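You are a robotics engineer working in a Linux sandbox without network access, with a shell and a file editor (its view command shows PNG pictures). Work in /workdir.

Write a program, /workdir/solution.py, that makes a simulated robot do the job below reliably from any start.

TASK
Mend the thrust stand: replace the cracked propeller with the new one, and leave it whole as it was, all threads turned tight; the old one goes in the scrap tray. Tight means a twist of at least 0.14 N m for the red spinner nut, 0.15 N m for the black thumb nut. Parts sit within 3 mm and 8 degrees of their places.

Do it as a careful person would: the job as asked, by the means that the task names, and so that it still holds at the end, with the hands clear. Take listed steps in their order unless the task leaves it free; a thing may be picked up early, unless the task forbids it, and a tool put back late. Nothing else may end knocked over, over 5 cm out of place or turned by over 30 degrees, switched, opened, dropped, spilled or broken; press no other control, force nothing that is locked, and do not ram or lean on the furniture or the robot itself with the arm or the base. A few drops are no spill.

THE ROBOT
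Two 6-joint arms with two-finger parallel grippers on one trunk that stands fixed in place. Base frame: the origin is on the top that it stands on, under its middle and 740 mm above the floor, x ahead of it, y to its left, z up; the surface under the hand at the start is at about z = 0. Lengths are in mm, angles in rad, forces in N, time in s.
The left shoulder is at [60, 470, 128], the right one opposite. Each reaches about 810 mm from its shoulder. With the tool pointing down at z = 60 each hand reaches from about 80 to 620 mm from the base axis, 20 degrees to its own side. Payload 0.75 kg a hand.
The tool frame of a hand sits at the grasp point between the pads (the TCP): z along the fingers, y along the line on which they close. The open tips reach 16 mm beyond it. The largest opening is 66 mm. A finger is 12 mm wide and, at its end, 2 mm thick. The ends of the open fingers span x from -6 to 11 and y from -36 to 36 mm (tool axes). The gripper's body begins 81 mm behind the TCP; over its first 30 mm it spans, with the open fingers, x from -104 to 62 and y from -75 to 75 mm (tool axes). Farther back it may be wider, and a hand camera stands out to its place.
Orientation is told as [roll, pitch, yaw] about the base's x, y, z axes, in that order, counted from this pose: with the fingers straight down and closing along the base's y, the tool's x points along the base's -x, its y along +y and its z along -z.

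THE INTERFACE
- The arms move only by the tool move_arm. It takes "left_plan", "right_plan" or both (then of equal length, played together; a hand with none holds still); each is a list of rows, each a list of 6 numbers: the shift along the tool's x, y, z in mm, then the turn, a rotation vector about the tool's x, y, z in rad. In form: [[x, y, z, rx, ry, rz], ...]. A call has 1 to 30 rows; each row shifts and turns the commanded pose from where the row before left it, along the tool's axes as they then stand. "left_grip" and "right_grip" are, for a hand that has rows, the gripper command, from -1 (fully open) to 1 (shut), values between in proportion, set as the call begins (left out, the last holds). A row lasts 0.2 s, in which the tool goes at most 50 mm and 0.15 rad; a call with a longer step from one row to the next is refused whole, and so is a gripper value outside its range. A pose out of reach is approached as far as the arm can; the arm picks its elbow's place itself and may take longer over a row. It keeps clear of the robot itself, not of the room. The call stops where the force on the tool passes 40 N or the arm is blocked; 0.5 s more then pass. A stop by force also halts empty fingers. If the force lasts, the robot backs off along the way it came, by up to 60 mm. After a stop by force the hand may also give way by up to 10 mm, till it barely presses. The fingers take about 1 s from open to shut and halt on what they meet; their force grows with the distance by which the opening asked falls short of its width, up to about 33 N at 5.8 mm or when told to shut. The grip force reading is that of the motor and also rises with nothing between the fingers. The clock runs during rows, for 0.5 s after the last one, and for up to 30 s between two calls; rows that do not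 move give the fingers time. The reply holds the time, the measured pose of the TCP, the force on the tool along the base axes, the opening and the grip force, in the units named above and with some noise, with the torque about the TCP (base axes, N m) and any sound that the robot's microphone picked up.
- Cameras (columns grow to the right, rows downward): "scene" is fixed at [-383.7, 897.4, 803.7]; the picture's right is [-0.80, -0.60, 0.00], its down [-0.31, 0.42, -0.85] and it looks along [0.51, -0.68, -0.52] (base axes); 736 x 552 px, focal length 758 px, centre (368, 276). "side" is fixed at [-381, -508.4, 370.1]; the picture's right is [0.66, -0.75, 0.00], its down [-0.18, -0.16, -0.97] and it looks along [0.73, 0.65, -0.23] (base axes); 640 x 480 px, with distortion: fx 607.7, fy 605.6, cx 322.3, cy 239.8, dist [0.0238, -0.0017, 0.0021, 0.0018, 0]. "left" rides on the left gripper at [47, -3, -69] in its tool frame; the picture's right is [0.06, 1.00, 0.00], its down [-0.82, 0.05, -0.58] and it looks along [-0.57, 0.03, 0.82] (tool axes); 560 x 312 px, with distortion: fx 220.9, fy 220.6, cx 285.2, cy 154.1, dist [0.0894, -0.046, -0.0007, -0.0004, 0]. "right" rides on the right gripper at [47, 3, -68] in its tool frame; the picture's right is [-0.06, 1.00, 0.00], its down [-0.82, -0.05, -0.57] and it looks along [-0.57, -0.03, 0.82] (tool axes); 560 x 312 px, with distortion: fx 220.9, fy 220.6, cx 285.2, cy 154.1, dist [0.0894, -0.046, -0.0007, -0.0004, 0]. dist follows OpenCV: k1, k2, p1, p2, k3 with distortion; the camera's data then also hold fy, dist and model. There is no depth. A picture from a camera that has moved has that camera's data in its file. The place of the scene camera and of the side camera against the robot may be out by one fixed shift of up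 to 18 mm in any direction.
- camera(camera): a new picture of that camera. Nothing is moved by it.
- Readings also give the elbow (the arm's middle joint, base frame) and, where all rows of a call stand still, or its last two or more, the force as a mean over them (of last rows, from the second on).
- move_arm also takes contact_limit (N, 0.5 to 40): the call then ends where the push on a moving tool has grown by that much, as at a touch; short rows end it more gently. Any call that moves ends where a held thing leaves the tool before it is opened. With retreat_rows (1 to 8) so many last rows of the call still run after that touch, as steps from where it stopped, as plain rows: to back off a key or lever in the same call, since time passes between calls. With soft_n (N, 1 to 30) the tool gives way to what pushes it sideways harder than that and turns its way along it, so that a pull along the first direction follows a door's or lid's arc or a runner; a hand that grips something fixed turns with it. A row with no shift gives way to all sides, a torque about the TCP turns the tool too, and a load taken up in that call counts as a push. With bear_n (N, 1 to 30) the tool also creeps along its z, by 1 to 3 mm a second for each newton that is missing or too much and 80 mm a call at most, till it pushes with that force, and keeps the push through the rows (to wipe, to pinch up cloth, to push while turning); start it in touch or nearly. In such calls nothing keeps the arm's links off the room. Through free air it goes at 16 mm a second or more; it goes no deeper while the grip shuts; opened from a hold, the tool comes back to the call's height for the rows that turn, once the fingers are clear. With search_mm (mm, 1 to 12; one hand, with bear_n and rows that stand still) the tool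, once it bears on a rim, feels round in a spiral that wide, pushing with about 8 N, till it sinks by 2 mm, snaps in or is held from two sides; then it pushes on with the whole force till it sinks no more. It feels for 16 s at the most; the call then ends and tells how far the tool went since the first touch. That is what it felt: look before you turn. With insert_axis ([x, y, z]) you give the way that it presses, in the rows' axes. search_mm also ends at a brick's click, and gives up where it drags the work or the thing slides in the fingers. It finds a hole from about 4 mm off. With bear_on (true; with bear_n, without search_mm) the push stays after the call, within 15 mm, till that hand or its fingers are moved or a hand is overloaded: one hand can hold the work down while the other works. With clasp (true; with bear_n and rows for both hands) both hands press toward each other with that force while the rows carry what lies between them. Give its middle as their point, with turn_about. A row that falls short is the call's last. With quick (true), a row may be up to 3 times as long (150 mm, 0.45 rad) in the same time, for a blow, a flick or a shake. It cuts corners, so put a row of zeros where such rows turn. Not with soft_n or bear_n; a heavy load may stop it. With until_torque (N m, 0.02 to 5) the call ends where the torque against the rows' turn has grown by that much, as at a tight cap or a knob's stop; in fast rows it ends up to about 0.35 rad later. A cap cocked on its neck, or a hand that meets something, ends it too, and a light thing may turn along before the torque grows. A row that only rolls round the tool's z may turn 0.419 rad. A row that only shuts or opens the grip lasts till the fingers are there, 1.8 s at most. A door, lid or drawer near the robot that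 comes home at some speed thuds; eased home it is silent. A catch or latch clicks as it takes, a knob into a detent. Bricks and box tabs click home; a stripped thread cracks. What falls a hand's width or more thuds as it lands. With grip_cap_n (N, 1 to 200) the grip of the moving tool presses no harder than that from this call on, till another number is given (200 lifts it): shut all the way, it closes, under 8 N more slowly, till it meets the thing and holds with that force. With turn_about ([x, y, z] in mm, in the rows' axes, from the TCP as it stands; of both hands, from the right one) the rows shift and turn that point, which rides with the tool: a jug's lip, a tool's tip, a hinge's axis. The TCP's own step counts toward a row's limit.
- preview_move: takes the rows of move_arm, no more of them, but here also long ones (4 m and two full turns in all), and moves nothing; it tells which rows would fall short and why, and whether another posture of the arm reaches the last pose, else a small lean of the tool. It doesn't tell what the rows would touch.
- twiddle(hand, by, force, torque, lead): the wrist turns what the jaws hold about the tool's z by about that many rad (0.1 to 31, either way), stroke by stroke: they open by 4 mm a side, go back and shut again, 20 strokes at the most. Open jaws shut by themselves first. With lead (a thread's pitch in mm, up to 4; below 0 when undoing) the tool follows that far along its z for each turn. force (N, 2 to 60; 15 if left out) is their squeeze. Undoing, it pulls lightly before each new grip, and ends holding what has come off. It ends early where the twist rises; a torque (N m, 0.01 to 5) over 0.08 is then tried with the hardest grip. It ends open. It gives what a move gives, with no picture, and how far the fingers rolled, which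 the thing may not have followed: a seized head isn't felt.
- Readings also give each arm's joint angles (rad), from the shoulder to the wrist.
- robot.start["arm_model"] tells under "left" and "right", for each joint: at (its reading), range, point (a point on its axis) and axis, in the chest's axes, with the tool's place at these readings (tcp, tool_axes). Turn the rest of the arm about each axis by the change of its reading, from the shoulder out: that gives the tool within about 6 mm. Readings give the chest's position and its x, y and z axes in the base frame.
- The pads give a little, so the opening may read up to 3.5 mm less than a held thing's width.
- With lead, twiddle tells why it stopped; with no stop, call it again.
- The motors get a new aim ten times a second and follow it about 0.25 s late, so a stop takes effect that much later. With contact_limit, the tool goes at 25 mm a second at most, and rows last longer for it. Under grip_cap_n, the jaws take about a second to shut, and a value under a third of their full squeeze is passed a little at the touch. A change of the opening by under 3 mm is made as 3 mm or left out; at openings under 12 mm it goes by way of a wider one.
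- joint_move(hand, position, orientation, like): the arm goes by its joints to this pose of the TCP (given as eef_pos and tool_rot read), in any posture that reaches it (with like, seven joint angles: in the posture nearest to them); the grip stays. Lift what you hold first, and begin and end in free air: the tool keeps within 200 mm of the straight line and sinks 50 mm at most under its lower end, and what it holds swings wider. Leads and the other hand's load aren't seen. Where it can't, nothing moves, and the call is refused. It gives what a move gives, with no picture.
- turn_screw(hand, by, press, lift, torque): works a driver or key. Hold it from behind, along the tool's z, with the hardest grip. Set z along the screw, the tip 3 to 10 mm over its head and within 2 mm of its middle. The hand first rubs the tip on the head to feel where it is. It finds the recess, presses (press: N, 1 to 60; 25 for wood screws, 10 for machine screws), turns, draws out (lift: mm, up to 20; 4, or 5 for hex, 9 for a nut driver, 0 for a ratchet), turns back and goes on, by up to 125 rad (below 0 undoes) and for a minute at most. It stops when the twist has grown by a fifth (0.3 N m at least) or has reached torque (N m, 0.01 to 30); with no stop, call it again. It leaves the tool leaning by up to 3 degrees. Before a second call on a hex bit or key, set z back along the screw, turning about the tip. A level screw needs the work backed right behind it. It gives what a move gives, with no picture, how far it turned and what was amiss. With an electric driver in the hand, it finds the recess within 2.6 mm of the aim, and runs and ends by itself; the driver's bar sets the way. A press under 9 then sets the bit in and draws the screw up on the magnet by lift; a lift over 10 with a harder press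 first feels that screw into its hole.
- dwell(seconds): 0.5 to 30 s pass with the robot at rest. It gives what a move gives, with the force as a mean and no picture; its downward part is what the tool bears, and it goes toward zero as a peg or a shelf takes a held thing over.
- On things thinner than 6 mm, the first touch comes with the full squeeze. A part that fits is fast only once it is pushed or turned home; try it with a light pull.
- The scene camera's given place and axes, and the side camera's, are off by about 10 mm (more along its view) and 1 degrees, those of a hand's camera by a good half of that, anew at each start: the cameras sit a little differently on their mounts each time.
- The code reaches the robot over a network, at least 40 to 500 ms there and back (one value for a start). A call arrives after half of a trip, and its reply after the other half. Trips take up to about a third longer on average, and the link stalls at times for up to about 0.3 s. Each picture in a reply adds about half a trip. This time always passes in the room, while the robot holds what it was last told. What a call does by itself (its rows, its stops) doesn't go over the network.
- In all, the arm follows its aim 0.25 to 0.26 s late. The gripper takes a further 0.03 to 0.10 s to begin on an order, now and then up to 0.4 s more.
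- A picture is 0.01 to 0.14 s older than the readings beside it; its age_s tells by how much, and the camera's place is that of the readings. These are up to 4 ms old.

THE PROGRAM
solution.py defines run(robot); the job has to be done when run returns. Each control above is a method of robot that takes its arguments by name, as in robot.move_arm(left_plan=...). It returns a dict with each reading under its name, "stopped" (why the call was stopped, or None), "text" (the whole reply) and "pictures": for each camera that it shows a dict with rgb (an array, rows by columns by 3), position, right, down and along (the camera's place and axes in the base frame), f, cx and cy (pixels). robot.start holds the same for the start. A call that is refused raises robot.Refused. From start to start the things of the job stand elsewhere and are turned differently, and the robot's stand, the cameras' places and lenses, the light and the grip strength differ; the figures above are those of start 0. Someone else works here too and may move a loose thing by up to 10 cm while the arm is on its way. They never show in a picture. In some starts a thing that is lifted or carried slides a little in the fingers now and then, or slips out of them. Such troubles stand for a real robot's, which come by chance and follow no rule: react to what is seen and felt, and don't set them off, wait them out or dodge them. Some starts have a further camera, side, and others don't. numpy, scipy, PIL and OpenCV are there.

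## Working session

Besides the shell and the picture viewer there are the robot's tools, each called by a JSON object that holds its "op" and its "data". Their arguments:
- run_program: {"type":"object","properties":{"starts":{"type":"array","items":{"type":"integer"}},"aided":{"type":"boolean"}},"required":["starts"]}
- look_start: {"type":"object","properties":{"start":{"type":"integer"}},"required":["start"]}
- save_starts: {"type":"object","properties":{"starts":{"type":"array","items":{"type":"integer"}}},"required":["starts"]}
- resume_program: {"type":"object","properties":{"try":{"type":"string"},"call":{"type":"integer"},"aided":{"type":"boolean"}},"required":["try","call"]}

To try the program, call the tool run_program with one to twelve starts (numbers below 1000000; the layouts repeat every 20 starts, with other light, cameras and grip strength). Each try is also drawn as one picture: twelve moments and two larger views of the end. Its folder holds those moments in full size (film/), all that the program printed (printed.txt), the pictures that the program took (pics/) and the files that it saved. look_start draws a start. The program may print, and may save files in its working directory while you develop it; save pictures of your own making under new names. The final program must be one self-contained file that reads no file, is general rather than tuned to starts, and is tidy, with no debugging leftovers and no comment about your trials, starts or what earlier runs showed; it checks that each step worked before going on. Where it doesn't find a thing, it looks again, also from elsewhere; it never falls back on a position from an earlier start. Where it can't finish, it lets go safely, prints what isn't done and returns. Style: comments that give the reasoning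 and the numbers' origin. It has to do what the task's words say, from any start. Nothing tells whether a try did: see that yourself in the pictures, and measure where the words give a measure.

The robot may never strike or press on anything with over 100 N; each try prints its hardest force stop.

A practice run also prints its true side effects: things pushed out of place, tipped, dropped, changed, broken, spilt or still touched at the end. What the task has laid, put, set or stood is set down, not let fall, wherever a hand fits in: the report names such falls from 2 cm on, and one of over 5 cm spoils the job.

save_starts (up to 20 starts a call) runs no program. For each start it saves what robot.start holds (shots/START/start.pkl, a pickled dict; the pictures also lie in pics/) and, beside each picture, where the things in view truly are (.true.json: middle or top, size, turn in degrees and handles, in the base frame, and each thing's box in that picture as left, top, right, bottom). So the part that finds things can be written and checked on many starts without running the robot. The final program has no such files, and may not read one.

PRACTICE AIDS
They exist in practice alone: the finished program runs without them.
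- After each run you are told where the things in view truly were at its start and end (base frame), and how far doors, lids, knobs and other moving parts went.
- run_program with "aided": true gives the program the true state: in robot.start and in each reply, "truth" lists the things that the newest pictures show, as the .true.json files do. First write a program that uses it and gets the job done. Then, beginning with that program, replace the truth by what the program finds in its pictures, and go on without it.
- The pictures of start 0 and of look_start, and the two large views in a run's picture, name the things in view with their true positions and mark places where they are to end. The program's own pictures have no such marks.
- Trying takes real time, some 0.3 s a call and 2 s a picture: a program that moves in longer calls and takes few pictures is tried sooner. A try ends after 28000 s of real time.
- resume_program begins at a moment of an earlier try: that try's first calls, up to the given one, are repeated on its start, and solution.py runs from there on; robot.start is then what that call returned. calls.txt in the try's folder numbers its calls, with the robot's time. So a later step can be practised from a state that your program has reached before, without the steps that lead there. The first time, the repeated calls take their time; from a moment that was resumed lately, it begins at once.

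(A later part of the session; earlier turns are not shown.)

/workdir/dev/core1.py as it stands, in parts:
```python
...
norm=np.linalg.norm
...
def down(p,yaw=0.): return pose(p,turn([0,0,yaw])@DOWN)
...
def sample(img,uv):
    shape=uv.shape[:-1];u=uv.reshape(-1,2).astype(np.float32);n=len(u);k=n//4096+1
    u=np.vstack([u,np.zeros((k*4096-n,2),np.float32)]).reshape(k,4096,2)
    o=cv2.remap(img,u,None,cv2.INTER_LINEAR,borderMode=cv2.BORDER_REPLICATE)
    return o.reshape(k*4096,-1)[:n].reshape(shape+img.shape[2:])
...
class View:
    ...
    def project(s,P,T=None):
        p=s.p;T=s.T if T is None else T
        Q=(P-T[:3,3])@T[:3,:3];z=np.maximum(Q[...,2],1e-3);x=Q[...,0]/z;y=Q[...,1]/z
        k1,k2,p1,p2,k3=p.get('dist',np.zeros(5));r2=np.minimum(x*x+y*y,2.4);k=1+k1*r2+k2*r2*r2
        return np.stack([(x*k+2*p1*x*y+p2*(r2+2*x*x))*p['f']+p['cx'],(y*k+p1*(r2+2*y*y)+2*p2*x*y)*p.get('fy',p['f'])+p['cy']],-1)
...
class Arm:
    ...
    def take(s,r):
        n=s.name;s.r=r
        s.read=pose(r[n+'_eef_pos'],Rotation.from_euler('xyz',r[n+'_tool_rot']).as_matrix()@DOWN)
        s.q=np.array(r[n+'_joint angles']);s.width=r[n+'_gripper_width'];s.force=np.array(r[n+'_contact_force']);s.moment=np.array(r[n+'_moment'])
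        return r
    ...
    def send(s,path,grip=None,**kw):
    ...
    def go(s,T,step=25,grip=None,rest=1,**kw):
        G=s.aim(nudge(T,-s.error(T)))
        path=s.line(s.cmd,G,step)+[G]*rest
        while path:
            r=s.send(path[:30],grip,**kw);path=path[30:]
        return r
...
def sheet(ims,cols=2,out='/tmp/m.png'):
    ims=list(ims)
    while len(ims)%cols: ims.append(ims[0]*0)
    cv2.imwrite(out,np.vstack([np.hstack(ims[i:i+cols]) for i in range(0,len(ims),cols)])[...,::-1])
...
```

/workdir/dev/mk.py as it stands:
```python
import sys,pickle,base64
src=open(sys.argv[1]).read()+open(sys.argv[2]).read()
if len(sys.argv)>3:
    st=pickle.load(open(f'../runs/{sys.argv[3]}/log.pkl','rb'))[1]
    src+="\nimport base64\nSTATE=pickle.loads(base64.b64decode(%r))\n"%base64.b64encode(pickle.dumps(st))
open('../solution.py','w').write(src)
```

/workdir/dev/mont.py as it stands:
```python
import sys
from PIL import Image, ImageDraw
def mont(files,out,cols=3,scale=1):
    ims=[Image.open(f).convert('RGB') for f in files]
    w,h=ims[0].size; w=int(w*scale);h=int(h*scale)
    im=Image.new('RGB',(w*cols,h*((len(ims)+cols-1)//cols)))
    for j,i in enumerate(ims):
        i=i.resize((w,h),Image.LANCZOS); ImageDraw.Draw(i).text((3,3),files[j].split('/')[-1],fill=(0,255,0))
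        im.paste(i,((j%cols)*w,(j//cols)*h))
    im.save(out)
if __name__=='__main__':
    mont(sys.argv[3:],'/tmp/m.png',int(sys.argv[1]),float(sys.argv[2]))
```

View /tmp/m.png

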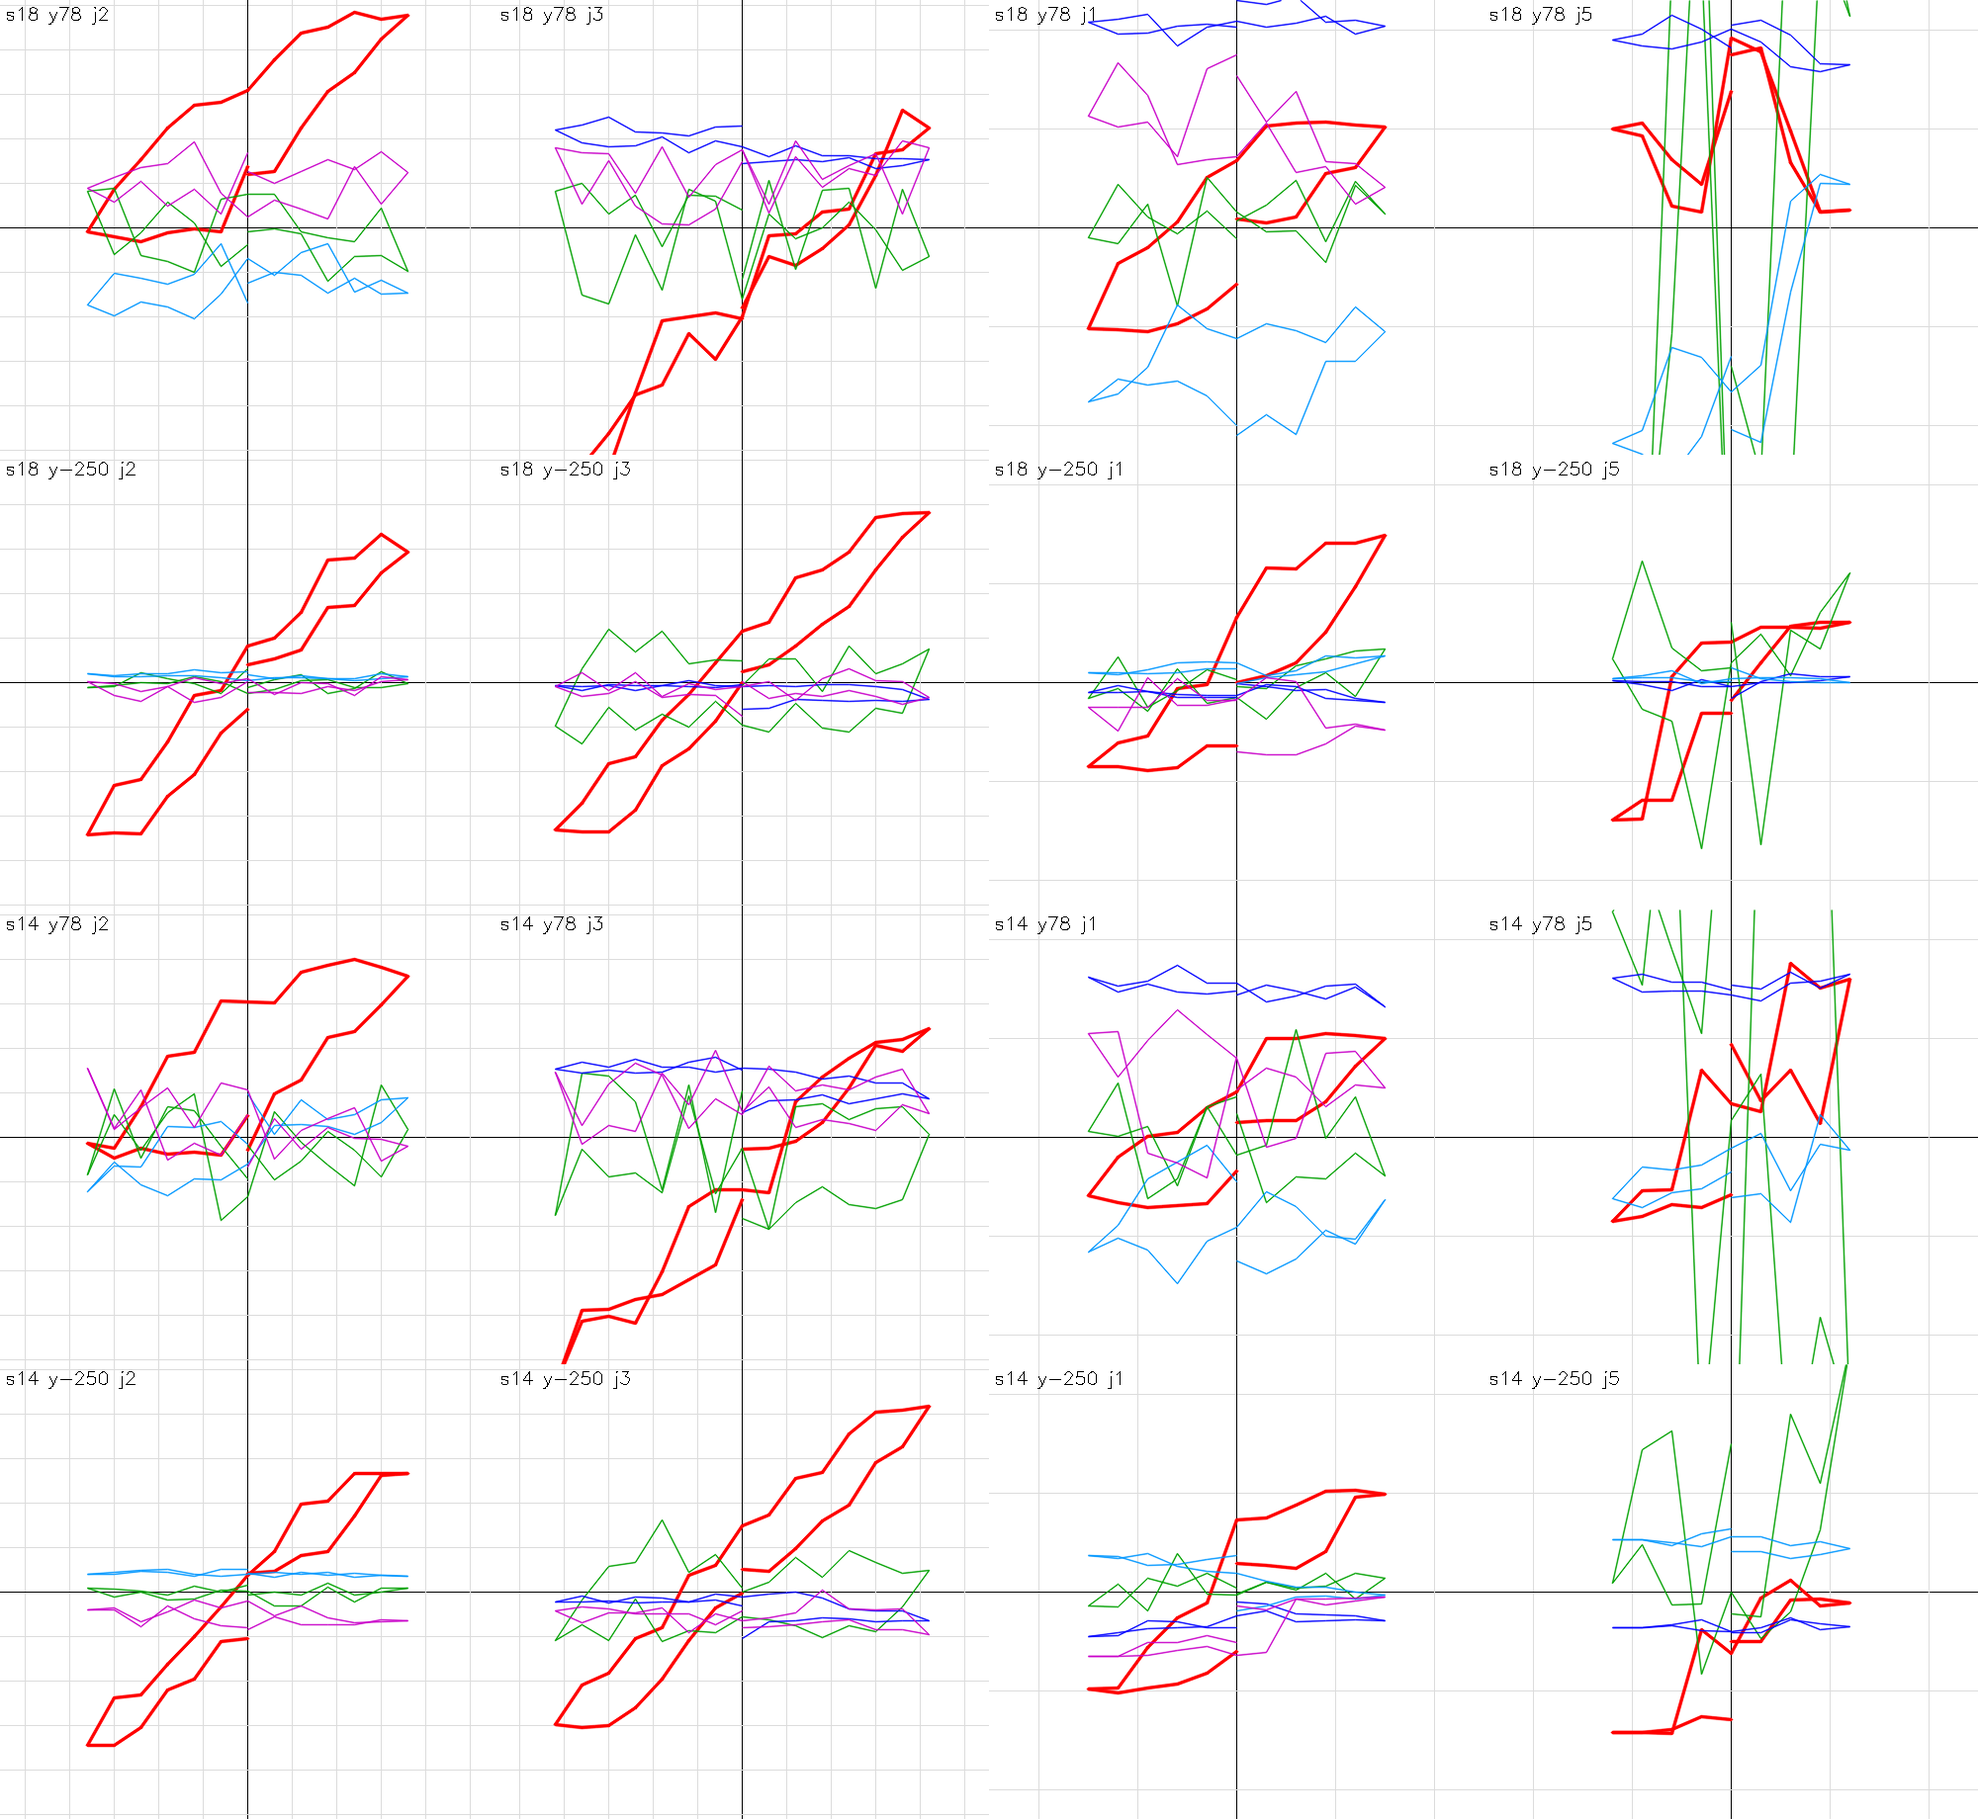

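```bash
cd /workdir/dev; python3 -c "
import pickle,numpy as np
np.set_printoptions(linewidth=200,formatter={'float':lambda x:'%6.1f'%x})
o=pickle.load(open('../runs/012_start18/hy.pkl','rb'))
for y in (78,):
  D=[d for d in o if d[0]==y];q0=D[0][4]
  for d in D:
    if d[1] in(1,2,4): print(d[1]+1,'%3d'%d[2],d[3]-D[0][3],'q',(d[4]-q0)[[0,1,3,4,5,6]]*1e3,'tau',d[5]*10)
"
```

```text
2   0 [   0.0    0.0    0.0    0.0    0.0    0.0] q [   0.0    0.0    0.0    0.0    0.0    0.0] tau [  -1.7    0.7    8.2   -0.9    8.9   -0.0]
2   6 [  -0.1    0.6    2.6   -2.2   -2.6   -0.2] q [   0.0    1.0    0.0   -2.0    0.0    0.0] tau [  -1.1    0.3    6.1   -0.0    6.7    0.0]
2  12 [  -0.5   10.3    1.8   -0.4    0.1   -0.4] q [   0.0   10.0    0.0   -2.0    2.0    0.0] tau [  -2.9    1.2   10.1   -1.4   10.5    0.1]
2  18 [   0.0   18.5   -2.1   -1.8    2.7    0.0] q [   0.0   19.0   -5.0   -2.0    5.0    0.0] tau [   2.0    9.7   15.3    0.7   11.3   -0.1]
2  24 [  -0.4   22.8    1.2   -0.8    0.4   -0.4] q [   0.0   26.0   -7.0   -2.0    5.0    0.0] tau [   0.3    5.3   13.2   -0.1   11.6    0.3]
2  30 [   0.2   30.2   -2.4   -1.4    4.5    0.2] q [   0.0   33.0   -9.0   -2.0    7.0    0.0] tau [  -0.6    5.0   13.0   -0.5   11.6   -0.3]
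2  36 [   0.2   35.6   -2.1   -1.6   -0.2    0.2] q [   0.0   38.0  -10.0   -2.0    4.0    0.0] tau [  -2.7    7.9   13.5   -0.9   10.3    0.0]
2  30 [   0.3   34.8    0.8   -1.6   -7.4    0.4] q [   0.0   40.0  -10.0   -2.0   -2.0    0.0] tau [  -3.1   -3.4   -6.5   -0.9   -5.2   -0.1]
2  24 [   0.1   36.3   -2.0   -2.0    1.0    0.0] q [   0.0   40.0  -10.0   -2.0    5.0    0.0] tau [  -0.4    2.6    2.9   -0.0    1.7   -0.5]
2  18 [   0.6   33.0    9.1   -1.2  -10.7    0.7] q [   0.0   38.0   -3.0   -2.0   -3.0    0.0] tau [  -1.4    1.9   -8.8   -0.6  -11.0   -0.2]
2  12 [   0.2   31.7    7.0   -2.0   -8.4    0.2] q [   0.0   36.0   -3.0   -2.0   -3.0    0.0] tau [  -1.7    0.8   -8.4   -0.8   -9.7   -0.3]
2   6 [   0.7   25.6    1.9   -2.2   -6.6    0.7] q [   0.0   27.0   -3.0   -2.0   -5.0    0.0] tau [   0.4   -6.0  -15.1   -0.2  -13.2   -0.0]
2   0 [  -0.1   18.8    5.6   -0.8  -10.3    0.0] q [   0.0   20.0    0.0   -2.0   -7.0    0.0] tau [  -4.2   -5.9  -14.6   -2.0  -12.7   -0.2]
2  -6 [   1.0   16.1   -2.3   -1.8   -5.0    1.0] q [   0.0   15.0   -5.0   -2.0   -3.0    0.0] tau [  -2.4   -5.1  -14.0   -0.9  -12.7    0.1]
2 -12 [   0.4   15.5   -8.0   -0.8    6.6    0.3] q [   0.0   15.0   -9.0   -2.0    7.0    0.0] tau [  -0.5    8.1    6.6   -0.2    2.5    0.1]
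2 -18 [   1.0   10.3   -5.2   -1.4    1.7    1.0] q [   0.0   10.0   -7.0   -2.0    4.0    0.0] tau [  -1.8    6.1   -1.5   -0.8   -5.6   -0.3]
2 -24 [   0.9    3.2   -4.2   -1.0    0.9    0.9] q [   0.0    3.0   -7.0   -2.0    4.0    0.0] tau [  -1.4    5.1   -2.2   -0.6   -5.7   -0.1]
2 -30 [   0.5   -3.5   -7.4   -0.6   -1.5    0.4] q [   0.0   -6.0   -5.0   -2.0   -2.0    0.0] tau [  -5.4   -7.0  -13.6   -1.8  -11.3    0.2]
2 -36 [   1.0  -12.9   -4.9   -0.8   -3.8    0.9] q [   0.0  -13.0   -9.0   -2.0    0.0    0.0] tau [  -2.8   -6.6  -14.1   -1.4  -11.9   -0.5]
2 -30 [   1.3  -14.1    2.2    2.8   -7.0   -0.6] q [   0.0  -14.0    0.0    1.0   -5.0    0.0] tau [  -0.7    4.8   -2.4   -0.5   -5.9   -0.2]
2 -24 [   1.3  -15.2    1.3    1.2   -2.2   -0.8] q [   0.0  -14.0   -3.0    1.0    0.0    0.0] tau [  -2.9    1.1   -3.7   -1.2   -4.8   -0.0]
2 -18 [   1.0  -13.2   -0.1    2.2   -7.7   -1.0] q [   0.0  -14.0    0.0    1.0   -7.0    0.0] tau [   4.5   -4.6   -7.2    1.6   -5.3   -0.3]
2 -12 [   1.4  -12.4    2.0   -0.2   -4.0   -0.6] q [   0.0  -14.0    4.0    0.0   -5.0    0.0] tau [   0.9   -0.8    3.1    0.8    3.8    0.1]
2  -6 [   0.9  -12.9    9.1   -0.4   -9.5   -1.1] q [   2.0  -11.0    4.0   -2.0   -5.0    0.0] tau [  -1.0    7.0   10.8   -0.1    7.8   -0.2]
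2   0 [   1.4    1.6   -4.4   -2.4    4.3   -0.7] q [   2.0    1.0   -7.0   -2.0    5.0    0.0] tau [  -0.6    3.1   11.1   -0.8   10.6   -0.4]
3   0 [   1.4    2.3   -5.5   -2.4    4.8   -0.7] q [   2.0    1.0   -7.0   -2.0    5.0    0.0] tau [   2.0    1.5    9.3    0.5    9.7   -0.1]
3   6 [   1.5    2.9    6.0   -2.4   -7.3   -0.5] q [   2.0    1.0    5.0   -2.0   -7.0    0.0] tau [  -1.2   -3.6   -8.4   -0.9   -7.2   -0.2]
3  12 [   1.1    3.2    4.0   -0.8    6.9   -0.9] q [   2.0    3.0    2.0   -2.0    9.0    0.0] tau [  -0.6    2.7    7.5   -0.6    6.9    0.1]
3  18 [   1.5    2.8    7.8   -1.8   -1.8   -0.5] q [   2.0    5.0    4.0   -2.0    2.0    0.0] tau [   4.3   -6.0   -6.7    1.2   -3.9   -0.3]
3  24 [   1.6    3.7   13.1   -1.6    1.3   -0.5] q [   2.0    5.0   11.0   -2.0    4.0    0.0] tau [   1.6   -6.3   -7.0    0.4   -3.9    0.3]
3  30 [   0.9    1.2   24.3    0.1    4.1   -1.1] q [   2.0    5.0   16.0   -2.0    9.0    0.0] tau [   1.4    3.2   10.9    0.4   10.4    0.6]
3  36 [   1.5    1.9   39.0   -1.3   -9.6   -0.4] q [   2.0    5.0   31.0   -2.0   -5.0    0.0] tau [   4.0   -6.8   -6.8    1.3   -3.3   -0.1]
3  42 [   1.4    3.3   35.0   -1.7    5.2   -0.7] q [   2.0    5.0   30.0   -2.0    9.0    0.0] tau [   2.0   -1.2    5.3    0.3    6.8   -0.1]
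3  36 [   1.6    3.5   30.1   -2.1    6.9    0.5] q [   2.0    7.0   24.0   -2.0   11.0    0.0] tau [  -6.6   -1.6    7.7   -2.1    9.5   -0.1]
3  30 [   1.8    3.4   29.2    0.7   -0.9   -0.2] q [   2.0    7.0   23.0    1.0    4.0    0.0] tau [  -0.2   -3.7    0.4   -0.1    2.6    0.3]
3  24 [   1.4    4.2   16.8    0.7    0.6   -0.6] q [   2.0    7.0   11.0    1.0    4.0    0.0] tau [  -2.5   -2.7   -4.5   -0.7   -3.4   -0.1]
3  18 [   1.8    4.0   16.1    0.7   -3.7    0.8] q [   2.0    7.0   11.0    1.0    0.0    0.0] tau [   3.1    1.4    0.1    1.4   -0.5    0.3]
3  12 [   1.3    6.3   11.2    1.9    3.3   -0.6] q [   2.0    7.0   11.0    0.0    4.0    0.0] tau [  -0.4   -2.2    2.0    0.2    3.6    0.1]
3   6 [   1.4    3.9   10.7    1.0   -9.3   -0.5] q [   2.0    7.0    4.0    0.0   -5.0    0.0] tau [  -0.8    3.2   -2.4   -0.3   -4.4    0.2]
3   0 [   1.3    6.0   -7.6    1.4    4.9   -0.7] q [   2.0    7.0  -10.0    0.0    7.0    0.0] tau [  -0.1    3.4   12.8    0.1   12.1   -0.4]
3  -6 [   1.7    7.4  -17.0    0.6    1.6   -0.3] q [   2.0    7.0  -19.0    0.0    2.0    0.0] tau [   2.3   -2.2   -4.8    1.1   -4.1    0.1]
3 -12 [   1.5    4.8  -11.3    0.4   -5.7   -0.4] q [   2.0    7.0  -17.0    0.0   -2.0    0.0] tau [  -0.4   -2.0   -6.9   -0.1   -6.5   -0.4]
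3 -18 [   1.5    8.3  -22.8    0.8    5.4   -0.5] q [   2.0    7.0  -23.0    0.0    5.0    0.0] tau [   4.1    7.8   11.4    1.5    8.1    0.4]
3 -24 [   2.0    6.4  -25.1   -0.3   -4.8   -0.1] q [   2.0    7.0  -28.0    0.0   -3.0    0.0] tau [  -0.3    1.8    1.4   -0.2    0.5    0.1]
3 -30 [   1.9    6.2  -33.8   -0.3    4.0   -0.3] q [   2.0    7.0  -38.0    0.0    7.0    0.0] tau [  -1.1    7.1   13.8   -0.2   11.3    0.3]
3 -36 [   1.4    6.9  -41.1    3.0    4.2   -0.7] q [   2.0    7.0  -44.0    1.0    5.0    0.0] tau [  -5.1    6.4   12.3   -1.7   10.0   -0.1]
3 -42 [   1.7    9.9  -57.8    1.5    5.4   -0.6] q [   2.0   12.0  -65.0    1.0    9.0    0.0] tau [   2.5   -3.5   -6.5    0.7   -5.3   -0.0]
3 -36 [   1.5   11.0  -41.1    2.4   -7.2   -0.6] q [   2.0   12.0  -45.0    1.0   -3.0    0.0] tau [  -0.6   -2.7   -7.9   -0.2   -7.0   -0.2]
3 -30 [   1.4   12.9  -41.9    0.3    2.5   -0.8] q [   2.0   12.0  -42.0    0.0    2.0    0.0] tau [  -2.4    2.0   -2.3   -0.5   -4.0   -0.1]
3 -24 [   2.0    9.3  -24.6    1.6   -7.9   -0.0] q [   2.0   12.0  -31.0    1.0   -3.0    0.0] tau [   0.5   -4.2   -5.8   -0.2   -4.1   -0.0]
3 -18 [   2.0    9.2   -8.3    1.2  -11.8    0.1] q [   2.0   12.0  -14.0    1.0   -7.0    0.0] tau [  -1.8    4.3    3.4   -0.7    1.1   -0.2]
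3 -12 [   2.0    8.5   -7.5    1.2  -12.0    0.1] q [   2.0   10.0  -14.0    0.0   -7.0    0.0] tau [  -3.5   -5.6   -5.9   -1.1   -3.3    0.1]
3  -6 [   1.5   10.6   -6.7    2.9   -8.4   -0.3] q [   2.0   10.0   -9.0    1.0   -7.0    0.0] tau [  -0.4    0.5   -5.6   -0.3   -6.8    0.2]
3   0 [   2.1   10.8   -7.8    1.0    2.3    0.1] q [   2.0   10.0   -9.0    0.0    4.0    0.0] tau [  -0.2   -4.6   -3.1    0.2   -0.7    0.0]
5   0 [  -4.1    8.5   -7.8    2.0    4.8    0.9] q [  -5.0    8.0  -10.0    1.0    7.0    2.0] tau [  -1.8    7.9    6.6   -0.2    2.8   -0.2]
5   3 [  -3.9    9.0   -9.1    2.0    5.6    1.1] q [  -4.0    8.0  -10.0    1.0    7.0    2.0] tau [   2.4    0.1    4.3    1.2    5.0    0.2]
5   6 [  -3.5    7.5    6.0    1.6   -6.0    1.6] q [  -4.0    8.0    4.0    1.0   -5.0    2.0] tau [   1.3   -4.4   -9.8    0.8   -8.3    0.1]
5   9 [  -3.5    4.6   17.1    2.0  -11.0    2.6] q [  -4.0    8.0    9.0    1.0   -5.0    2.0] tau [  -1.1   -0.6   -6.6   -0.4   -7.2    0.0]
5  12 [  -3.3    4.5   16.9    2.0  -10.8    2.8] q [  -4.0    8.0    9.0    1.0   -5.0    2.0] tau [  -0.3    2.0   -2.6    0.5   -4.3    0.4]
5   9 [  -3.2    3.7   18.0    2.0  -11.1    3.0] q [  -4.0    7.0    9.0    1.0   -5.0    2.0] tau [   0.9    0.6   -4.8    0.6   -5.9    0.1]
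5   6 [  -3.0    4.3   15.3    1.8   -2.8    2.1] q [  -4.0    7.0    9.0    1.0    0.0    2.0] tau [  -2.6    2.4    6.5   -0.7    5.9    0.3]
5   3 [  -2.9    6.8   -1.3    2.0    5.2    1.1] q [  -4.0    7.0   -3.0    1.0    7.0    2.0] tau [   0.6    4.4   10.2    0.5    8.8   -0.1]
5   0 [  -2.8    8.0   -4.0    2.0    6.6    1.2] q [  -4.0    7.0   -3.0    1.0    7.0    2.0] tau [  -2.7    8.1   12.0   -0.6    8.8    0.1]
5  -3 [  -2.0    6.7   -0.5    1.0  -11.1    2.2] q [  -4.0    7.0   -3.0    1.0   -8.0    2.0] tau [   1.0   -1.3   -8.8    0.1   -9.1   -0.3]
5  -6 [  -1.8    6.0    0.5    0.8  -10.4    2.3] q [  -2.0    7.0   -3.0    1.0   -7.0    2.0] tau [  -1.7    3.9    4.1   -0.5    2.1   -0.3]
5  -9 [  -1.8    6.4   -7.9    1.0   -3.4    2.2] q [  -2.0    7.0  -12.0    1.0    0.0    2.0] tau [  -2.5    7.5   11.3   -1.3    8.0   -0.6]
5 -12 [  -1.6    6.9   -9.2    1.0   -2.6    2.4] q [  -2.0    7.0  -12.0    1.0    0.0    2.0] tau [  -0.4    5.7   12.4   -0.3   10.4   -0.6]
5  -9 [  -1.6    7.5  -10.3    1.0   -2.1    2.5] q [  -2.0    8.0  -14.0    1.0    0.0    2.0] tau [   0.6    5.8   11.8    0.4    9.8    0.0]
5  -6 [  -1.6    9.5  -12.6    1.8   -5.7    1.4] q [  -2.0    8.0  -12.0    1.0   -5.0    2.0] tau [   2.5   -1.1   -5.4    0.5   -5.3   -0.4]
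5  -3 [  -1.5    8.0   -8.5    1.8   -8.3    1.6] q [  -2.0    8.0  -10.0    1.0   -5.0    2.0] tau [   1.1   -9.4  -10.0    0.3   -5.4   -0.0]
5   0 [  -1.1    6.1   -0.4   -1.4    1.2    1.9] q [  -2.0    8.0   -5.0    0.0    5.0    2.0] tau [  -2.7    9.2   12.9   -0.7    9.0   -0.2]
```

```bash
cd /workdir/dev; cat > e8.py <<'E'
def run(robot):
    A={h:Arm(robot,h,robot.start['arm_model']) for h in('left','right')};L,a=A['left'],A['right']
    L.go(down([200,330,240]));a.go(down([150,40,200]))
    def test(tag):
        o=[]
        for k in range(6): a.take(robot.dwell(seconds=.5));o.append(a.read[2,3]-a.cmd[2,3])
        m=[]
        for k in range(4): a.send([a.cmd]);m.append(a.read[2,3]-a.cmd[2,3])
        print(tag,a.q[[1,3,5]],'dwell',np.round(o,1),'move',np.round(m,1))
    for y,z,yaw in((85,95,0),(60,95,0),(60,95,1.57),(60,95,-1.57),(60,60,0),(40,110,0),(20,110,0),(0,110,0),(-30,110,0),(-60,110,0),(-30,110,0),(0,110,0),(20,110,0),(40,110,0),(60,110,0)):
        a.go(down([150,y,z],yaw));test((y,z,yaw,round(norm([90,y+470,z+72]))))
        if y==85:
            print([np.round(robot.camera(camera='right')['pictures']['right']['position'],1) for k in range(4)])
E
python3 mk.py core1.py e8.py
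```

```text
(no output)
```

{"op": "run_program", "data": {"starts": [18,14], "aided": true}}

```text
start 18: the program ran to its end; ended at 282 s after 182 calls; force stops 0; side effects: none; picture: runs/013_start18/film.png
truly, at the start (base frame, mm): new propeller middle [315.0, -375.0, 23.0], turned -86.0 degrees; propeller washer middle [315.0, -100.0, 65.0], turned -90.0 degrees; yellow wire guard middle [315.0, -100.0, 77.0], turned -90.0 degrees; red spinner nut middle [315.0, -100.0, 82.0], turned -90.0 degrees; black thumb nut middle [315.0, 12.0, 83.0], turned -90.0 degrees; black thumb nut middle [315.0, -212.0, 83.0], turned -90.0 degrees; cracked propeller middle [315.0, -100.0, 55.0], turned -90.0 degrees; scrap top [192.0, 217.0, 4.0], turned -76.0 degrees; thrust stand leaflet middle [624.0, -94.0, 133.0], turned -102.0 degrees; scrap tray middle [192.0, 217.0, 14.0], turned -76.0 degrees; bench power supply middle [400.0, -620.0, 45.0], turned -90.0 degrees
truly, at the end (base frame, mm): new propeller middle [315.0, -375.0, 23.0], turned -86.0 degrees; propeller washer middle [315.0, -100.0, 65.0], turned -90.0 degrees; yellow wire guard middle [315.0, -100.0, 77.0], turned -90.0 degrees; red spinner nut middle [315.0, -100.0, 82.0], turned -90.0 degrees; black thumb nut middle [315.0, 12.0, 83.0], turned -90.0 degrees; black thumb nut middle [315.0, -212.0, 83.0], turned -90.0 degrees; cracked propeller middle [315.0, -100.0, 55.0], turned -90.0 degrees; scrap top [192.0, 217.0, 4.0], turned -76.0 degrees; scrap tray middle [192.0, 217.0, 14.0], turned -76.0 degrees
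2 -3.2 -3.3 -3.3]
[array([103.5,  89.4, 154.5]), array([103.5,  89.4, 154.5]), array([103.5,  89.4, 154.5]), array([103.5,  89.5, 154.5])]
(60, 95, 0, 563) [0.72 0.95 1.5 ] dwell [-13.4 -13.2 -12.9 -12.7 -12.5 -12.3] move [-12.2 -12.  -11.8 -11.5]
(60, 95, 1.57, 563) [0.71 0.95 1.49] dwell [-12.6 -12.4 -12.1 -11.8 -11.6 -11.2] move [-11.1 -10.9 -10.8 -10.7]
   !! ['right hand out of reach, approached as far as the arm can: row 30 (row 30: joint 6 at its end (1 is at the shoulder); short by 1.0 mm and 0.052 rad)'] None
   !! ['right hand out of reach, approached as far as the arm can: row 1 (row 1: joint 6 at its end (1 is at the shoulder); short by 1.0 mm and 0.087 rad)'] None
(60, 95, -1.57, 563) [0.71 0.96 1.48] dwell [-12.5 -12.2 -12.  -11.8 -11.7 -11.5] move [-11.4 -11.3 -11.2 -10.8]
   !! ['right hand out of reach, approached as far as the arm can: row 5 (row 5: joint 6 at its end (1 is at the shoulder); short by 2.0 mm and 0.087 rad)'] None
(60, 60, 0, 554) [0.7  0.99 1.46] dwell [16.7 16.7 16.6 16.6 16.6 16.5] move [16.5 16.5 16.5 16.5]
(40, 110, 0, 549) [0.72 0.83 1.62] dwell [8.6 8.9 9.  9.3 9.5 9.8] move [10.  10.2 10.3 10.4]
(20, 110, 0, 530) [0.73 0.8  1.64] dwell [ 9.4  9.6  9.7  9.7  9.9 10. ] move [10.2 10.  10.1 10.2]
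   !! ['right hand out of reach, approached as far as the arm can: row 8 (row 8: the arm is stretched; short by 4.0 mm and 0.052 rad)'] None
(0, 110, 0, 512) [1.   0.22 1.96] dwell [28.9 28.9 28.9 28.7 28.7 28.7] move [28.7 28.6 28.6 28.6]
   !! ['right hand out of reach, approached as far as the arm can: row 9 (row 9: the arm is stretched; short by 4.0 mm and 0.052 rad)'] None
(-30, 110, 0, 485) [0.95 0.29 1.96] dwell [38.7 38.5 38.4 38.3 38.3 38.2] move [38.1 38.  38.  37.9]
   !! ['right hand out of reach, approached as far as the arm can: row 16 (row 16: joint 6 at its end (1 is at the shoulder); short by 3.0 mm and 0.07 rad)'] None
(-60, 110, 0, 458) [0.71 0.67 1.8 ] dwell [58.  58.  57.9 57.9 57.8 57.8] move [57.7 57.7 57.7 57.7]
(-30, 110, 0, 485) [0.55 0.95 1.68] dwell [60.6 60.5 60.4 60.4 60.3 60.3] move [60.2 60.2 60.1 60.1]
(0, 110, 0, 512) [0.45 1.13 1.61] dwell [55.8 55.9 56.  56.  56.1 56.2] move [56.2 56.3 56.4 56.4]
(20, 110, 0, 530) [0.36 1.29 1.52] dwell [55.3 55.3 55.4 55.5 55.6 55.6] move [55.6 55.7 55.8 55.8]
(40, 110, 0, 549) [0.3  1.37 1.52] dwell [56.7 56.8 56.8 56.9 57.  57.4] move [57.5 57.5 57.6 57.7]
(60, 110, 0, 568) [0.23 1.46 1.49] dwell [58.7 58.8 58.8 58.9 59.  59.1] move [59.1 59.  59.1 59.1]

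start 14: the program ran to its end; ended at 269 s after 181 calls; force stops 0; side effects: none; picture: runs/013_start14/film.png
truly, at the start (base frame, mm): new propeller middle [315.0, -375.0, 23.0], turned -86.0 degrees; propeller washer middle [315.0, -100.0, 65.0], turned -90.0 degrees; yellow wire guard middle [315.0, -100.0, 77.0], turned -90.0 degrees; red spinner nut middle [315.0, -100.0, 82.0], turned -90.0 degrees; black thumb nut middle [315.0, 12.0, 83.0], turned -90.0 degrees; black thumb nut middle [315.0, -212.0, 83.0], turned -90.0 degrees; cracked propeller middle [315.0, -100.0, 55.0], turned -90.0 degrees; scrap top [213.0, 219.0, 4.0], turned -101.0 degrees; scrap tray middle [213.0, 219.0, 14.0], turned -101.0 degrees; thrust stand leaflet middle [602.0, -96.0, 133.0], turned -107.0 degrees; bench power supply middle [400.0, -620.0, 45.0], turned -90.0 degrees
truly, at the end (base frame, mm): new propeller middle [315.0, -375.0, 23.0], turned -86.0 degrees; propeller washer middle [315.0, -100.0, 65.0], turned -90.0 degrees; yellow wire guard middle [315.0, -100.0, 77.0], turned -90.0 degrees; red spinner nut middle [315.0, -100.0, 82.0], turned -90.0 degrees; black thumb nut middle [315.0, 12.0, 83.0], turned -90.0 degrees; black thumb nut middle [315.0, -212.0, 83.0], turned -90.0 degrees; cracked propeller middle [315.0, -100.0, 55.0], turned -90.0 degrees; scrap top [213.0, 219.0, 4.0], turned -101.0 degrees; scrap tray middle [213.0, 219.0, 14.0], turned -101.0 degrees
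 (row 12: the arm is stretched; short by 3.0 mm and 0.087 rad)'] None
(20, 110, 0, 530) [0.97 0.25 1.97] dwell [35.5 35.5 35.6 35.4 35.4 35.4] move [35.4 35.4 35.3 35.3]
   !! ['right hand out of reach, approached as far as the arm can: row 12 (row 12: joint 6 at its end (1 is at the shoulder); short by 2.0 mm and 0.052 rad)'] None
   !! ['right hand out of reach, approached as far as the arm can: row 15 (row 15: the arm is stretched; short by 5.0 mm and 0.105 rad)'] None
(0, 110, 0, 512) [0.98 0.24 1.97] dwell [37.3 35.6 35.5 35.5 35.4 35.4] move [35.4 35.3 35.3 35.3]
   !! ['right hand out of reach, approached as far as the arm can: row 14 (row 14: the arm is stretched; short by 3.0 mm and 0.052 rad)'] None
(-30, 110, 0, 485) [0.94 0.29 1.96] dwell [40.7 40.8 40.8 40.8 40.9 40.9] move [41.  41.  41.1 41.1]
   !! ['right hand out of reach, approached as far as the arm can: row 30 (row 30: the arm is stretched; short by 8.0 mm and 0.105 rad)'] None
   !! ['right hand out of reach, approached as far as the arm can: row 1 (row 1: the arm is stretched; short by 3.0 mm and 0.035 rad)'] None
(-60, 110, 0, 458) [0.93 0.27 2.  ] dwell [56.5 56.5 56.5 56.5 56.5 56.3] move [56.3 56.3 56.3 56.4]
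   !! ['right hand out of reach, approached as far as the arm can: row 12 (row 12: joint 6 at its end (1 is at the shoulder); short by 6.0 mm and 0.122 rad)'] None
(-30, 110, 0, 485) [0.76 0.59 1.84] dwell [55.2 55.2 55.3 55.3 55.3 55.3] move [55.3 55.3 55.3 55.3]
   !! ['right hand out of reach, approached as far as the arm can: row 14 (row 14: joint 6 at its end (1 is at the shoulder); short by 4.0 mm and 0.122 rad)'] None
(0, 110, 0, 512) [0.59 0.85 1.74] dwell [67.1 67.1 67.1 67.1 67.1 67.1] move [67. 67. 67. 67.]
   !! ['right hand out of reach, approached as far as the arm can: row 10 (row 10: joint 6 at its end (1 is at the shoulder); short by 3.0 mm and 0.087 rad)'] None
(20, 110, 0, 530) [0.6  0.9  1.69] dwell [52.8 52.6 52.5 52.4 52.1 51.4] move [51.3 51.1 51.  50.7]
   !! ['right hand out of reach, approached as far as the arm can: row 16 (row 16: joint 6 at its end (1 is at the shoulder); short by 2.0 mm and 0.087 rad)'] None
(40, 110, 0, 549) [0.46 1.07 1.64] dwell [73.8 74.  74.1 74.5 74.6 74.8] move [74.9 75.  74.9 75. ]
   !! ['right hand out of reach, approached as far as the arm can: row 15 (row 15: the arm is stretched; short by 4.0 mm and 0.087 rad)'] None
(60, 110, 0, 568) [0.5  0.96 1.75] dwell [89.6 89.6 89.7 89.8 89.9 89.8] move [89.9 90.  90.1 90.2]
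```

```bash
cd /workdir/dev; cat > top.py <<'E'
from core1 import *
ims=[]
for s in (3,0,2,10):
    st=pickle.load(open(f'../shots/{s}/start.pkl','rb'));v=View(st['pictures']['scene'])
    X,Y=np.mgrid[700:-300:-1.5,750:-750:-1.5];P=np.stack([X,Y,0*X],-1);im=sample(v.rgb,v.project(P)).copy()
    for x in range(-300,700,100):
        for y in range(-700,750,100): cv2.circle(im,(int((750-y)/1.5),int((700-x)/1.5)),2,(0,255,0) if x and y else (255,0,255),-1)
    ims.append(im)
sheet(ims)
E
python3 top.py; python3 mont.py 2 1.4 ../shots/3/pics/000_scene.png ../start0/pics/000_side.png; cp /tmp/m.png /tmp/m2.png; python3 top.py
```

```text
(no output)
```

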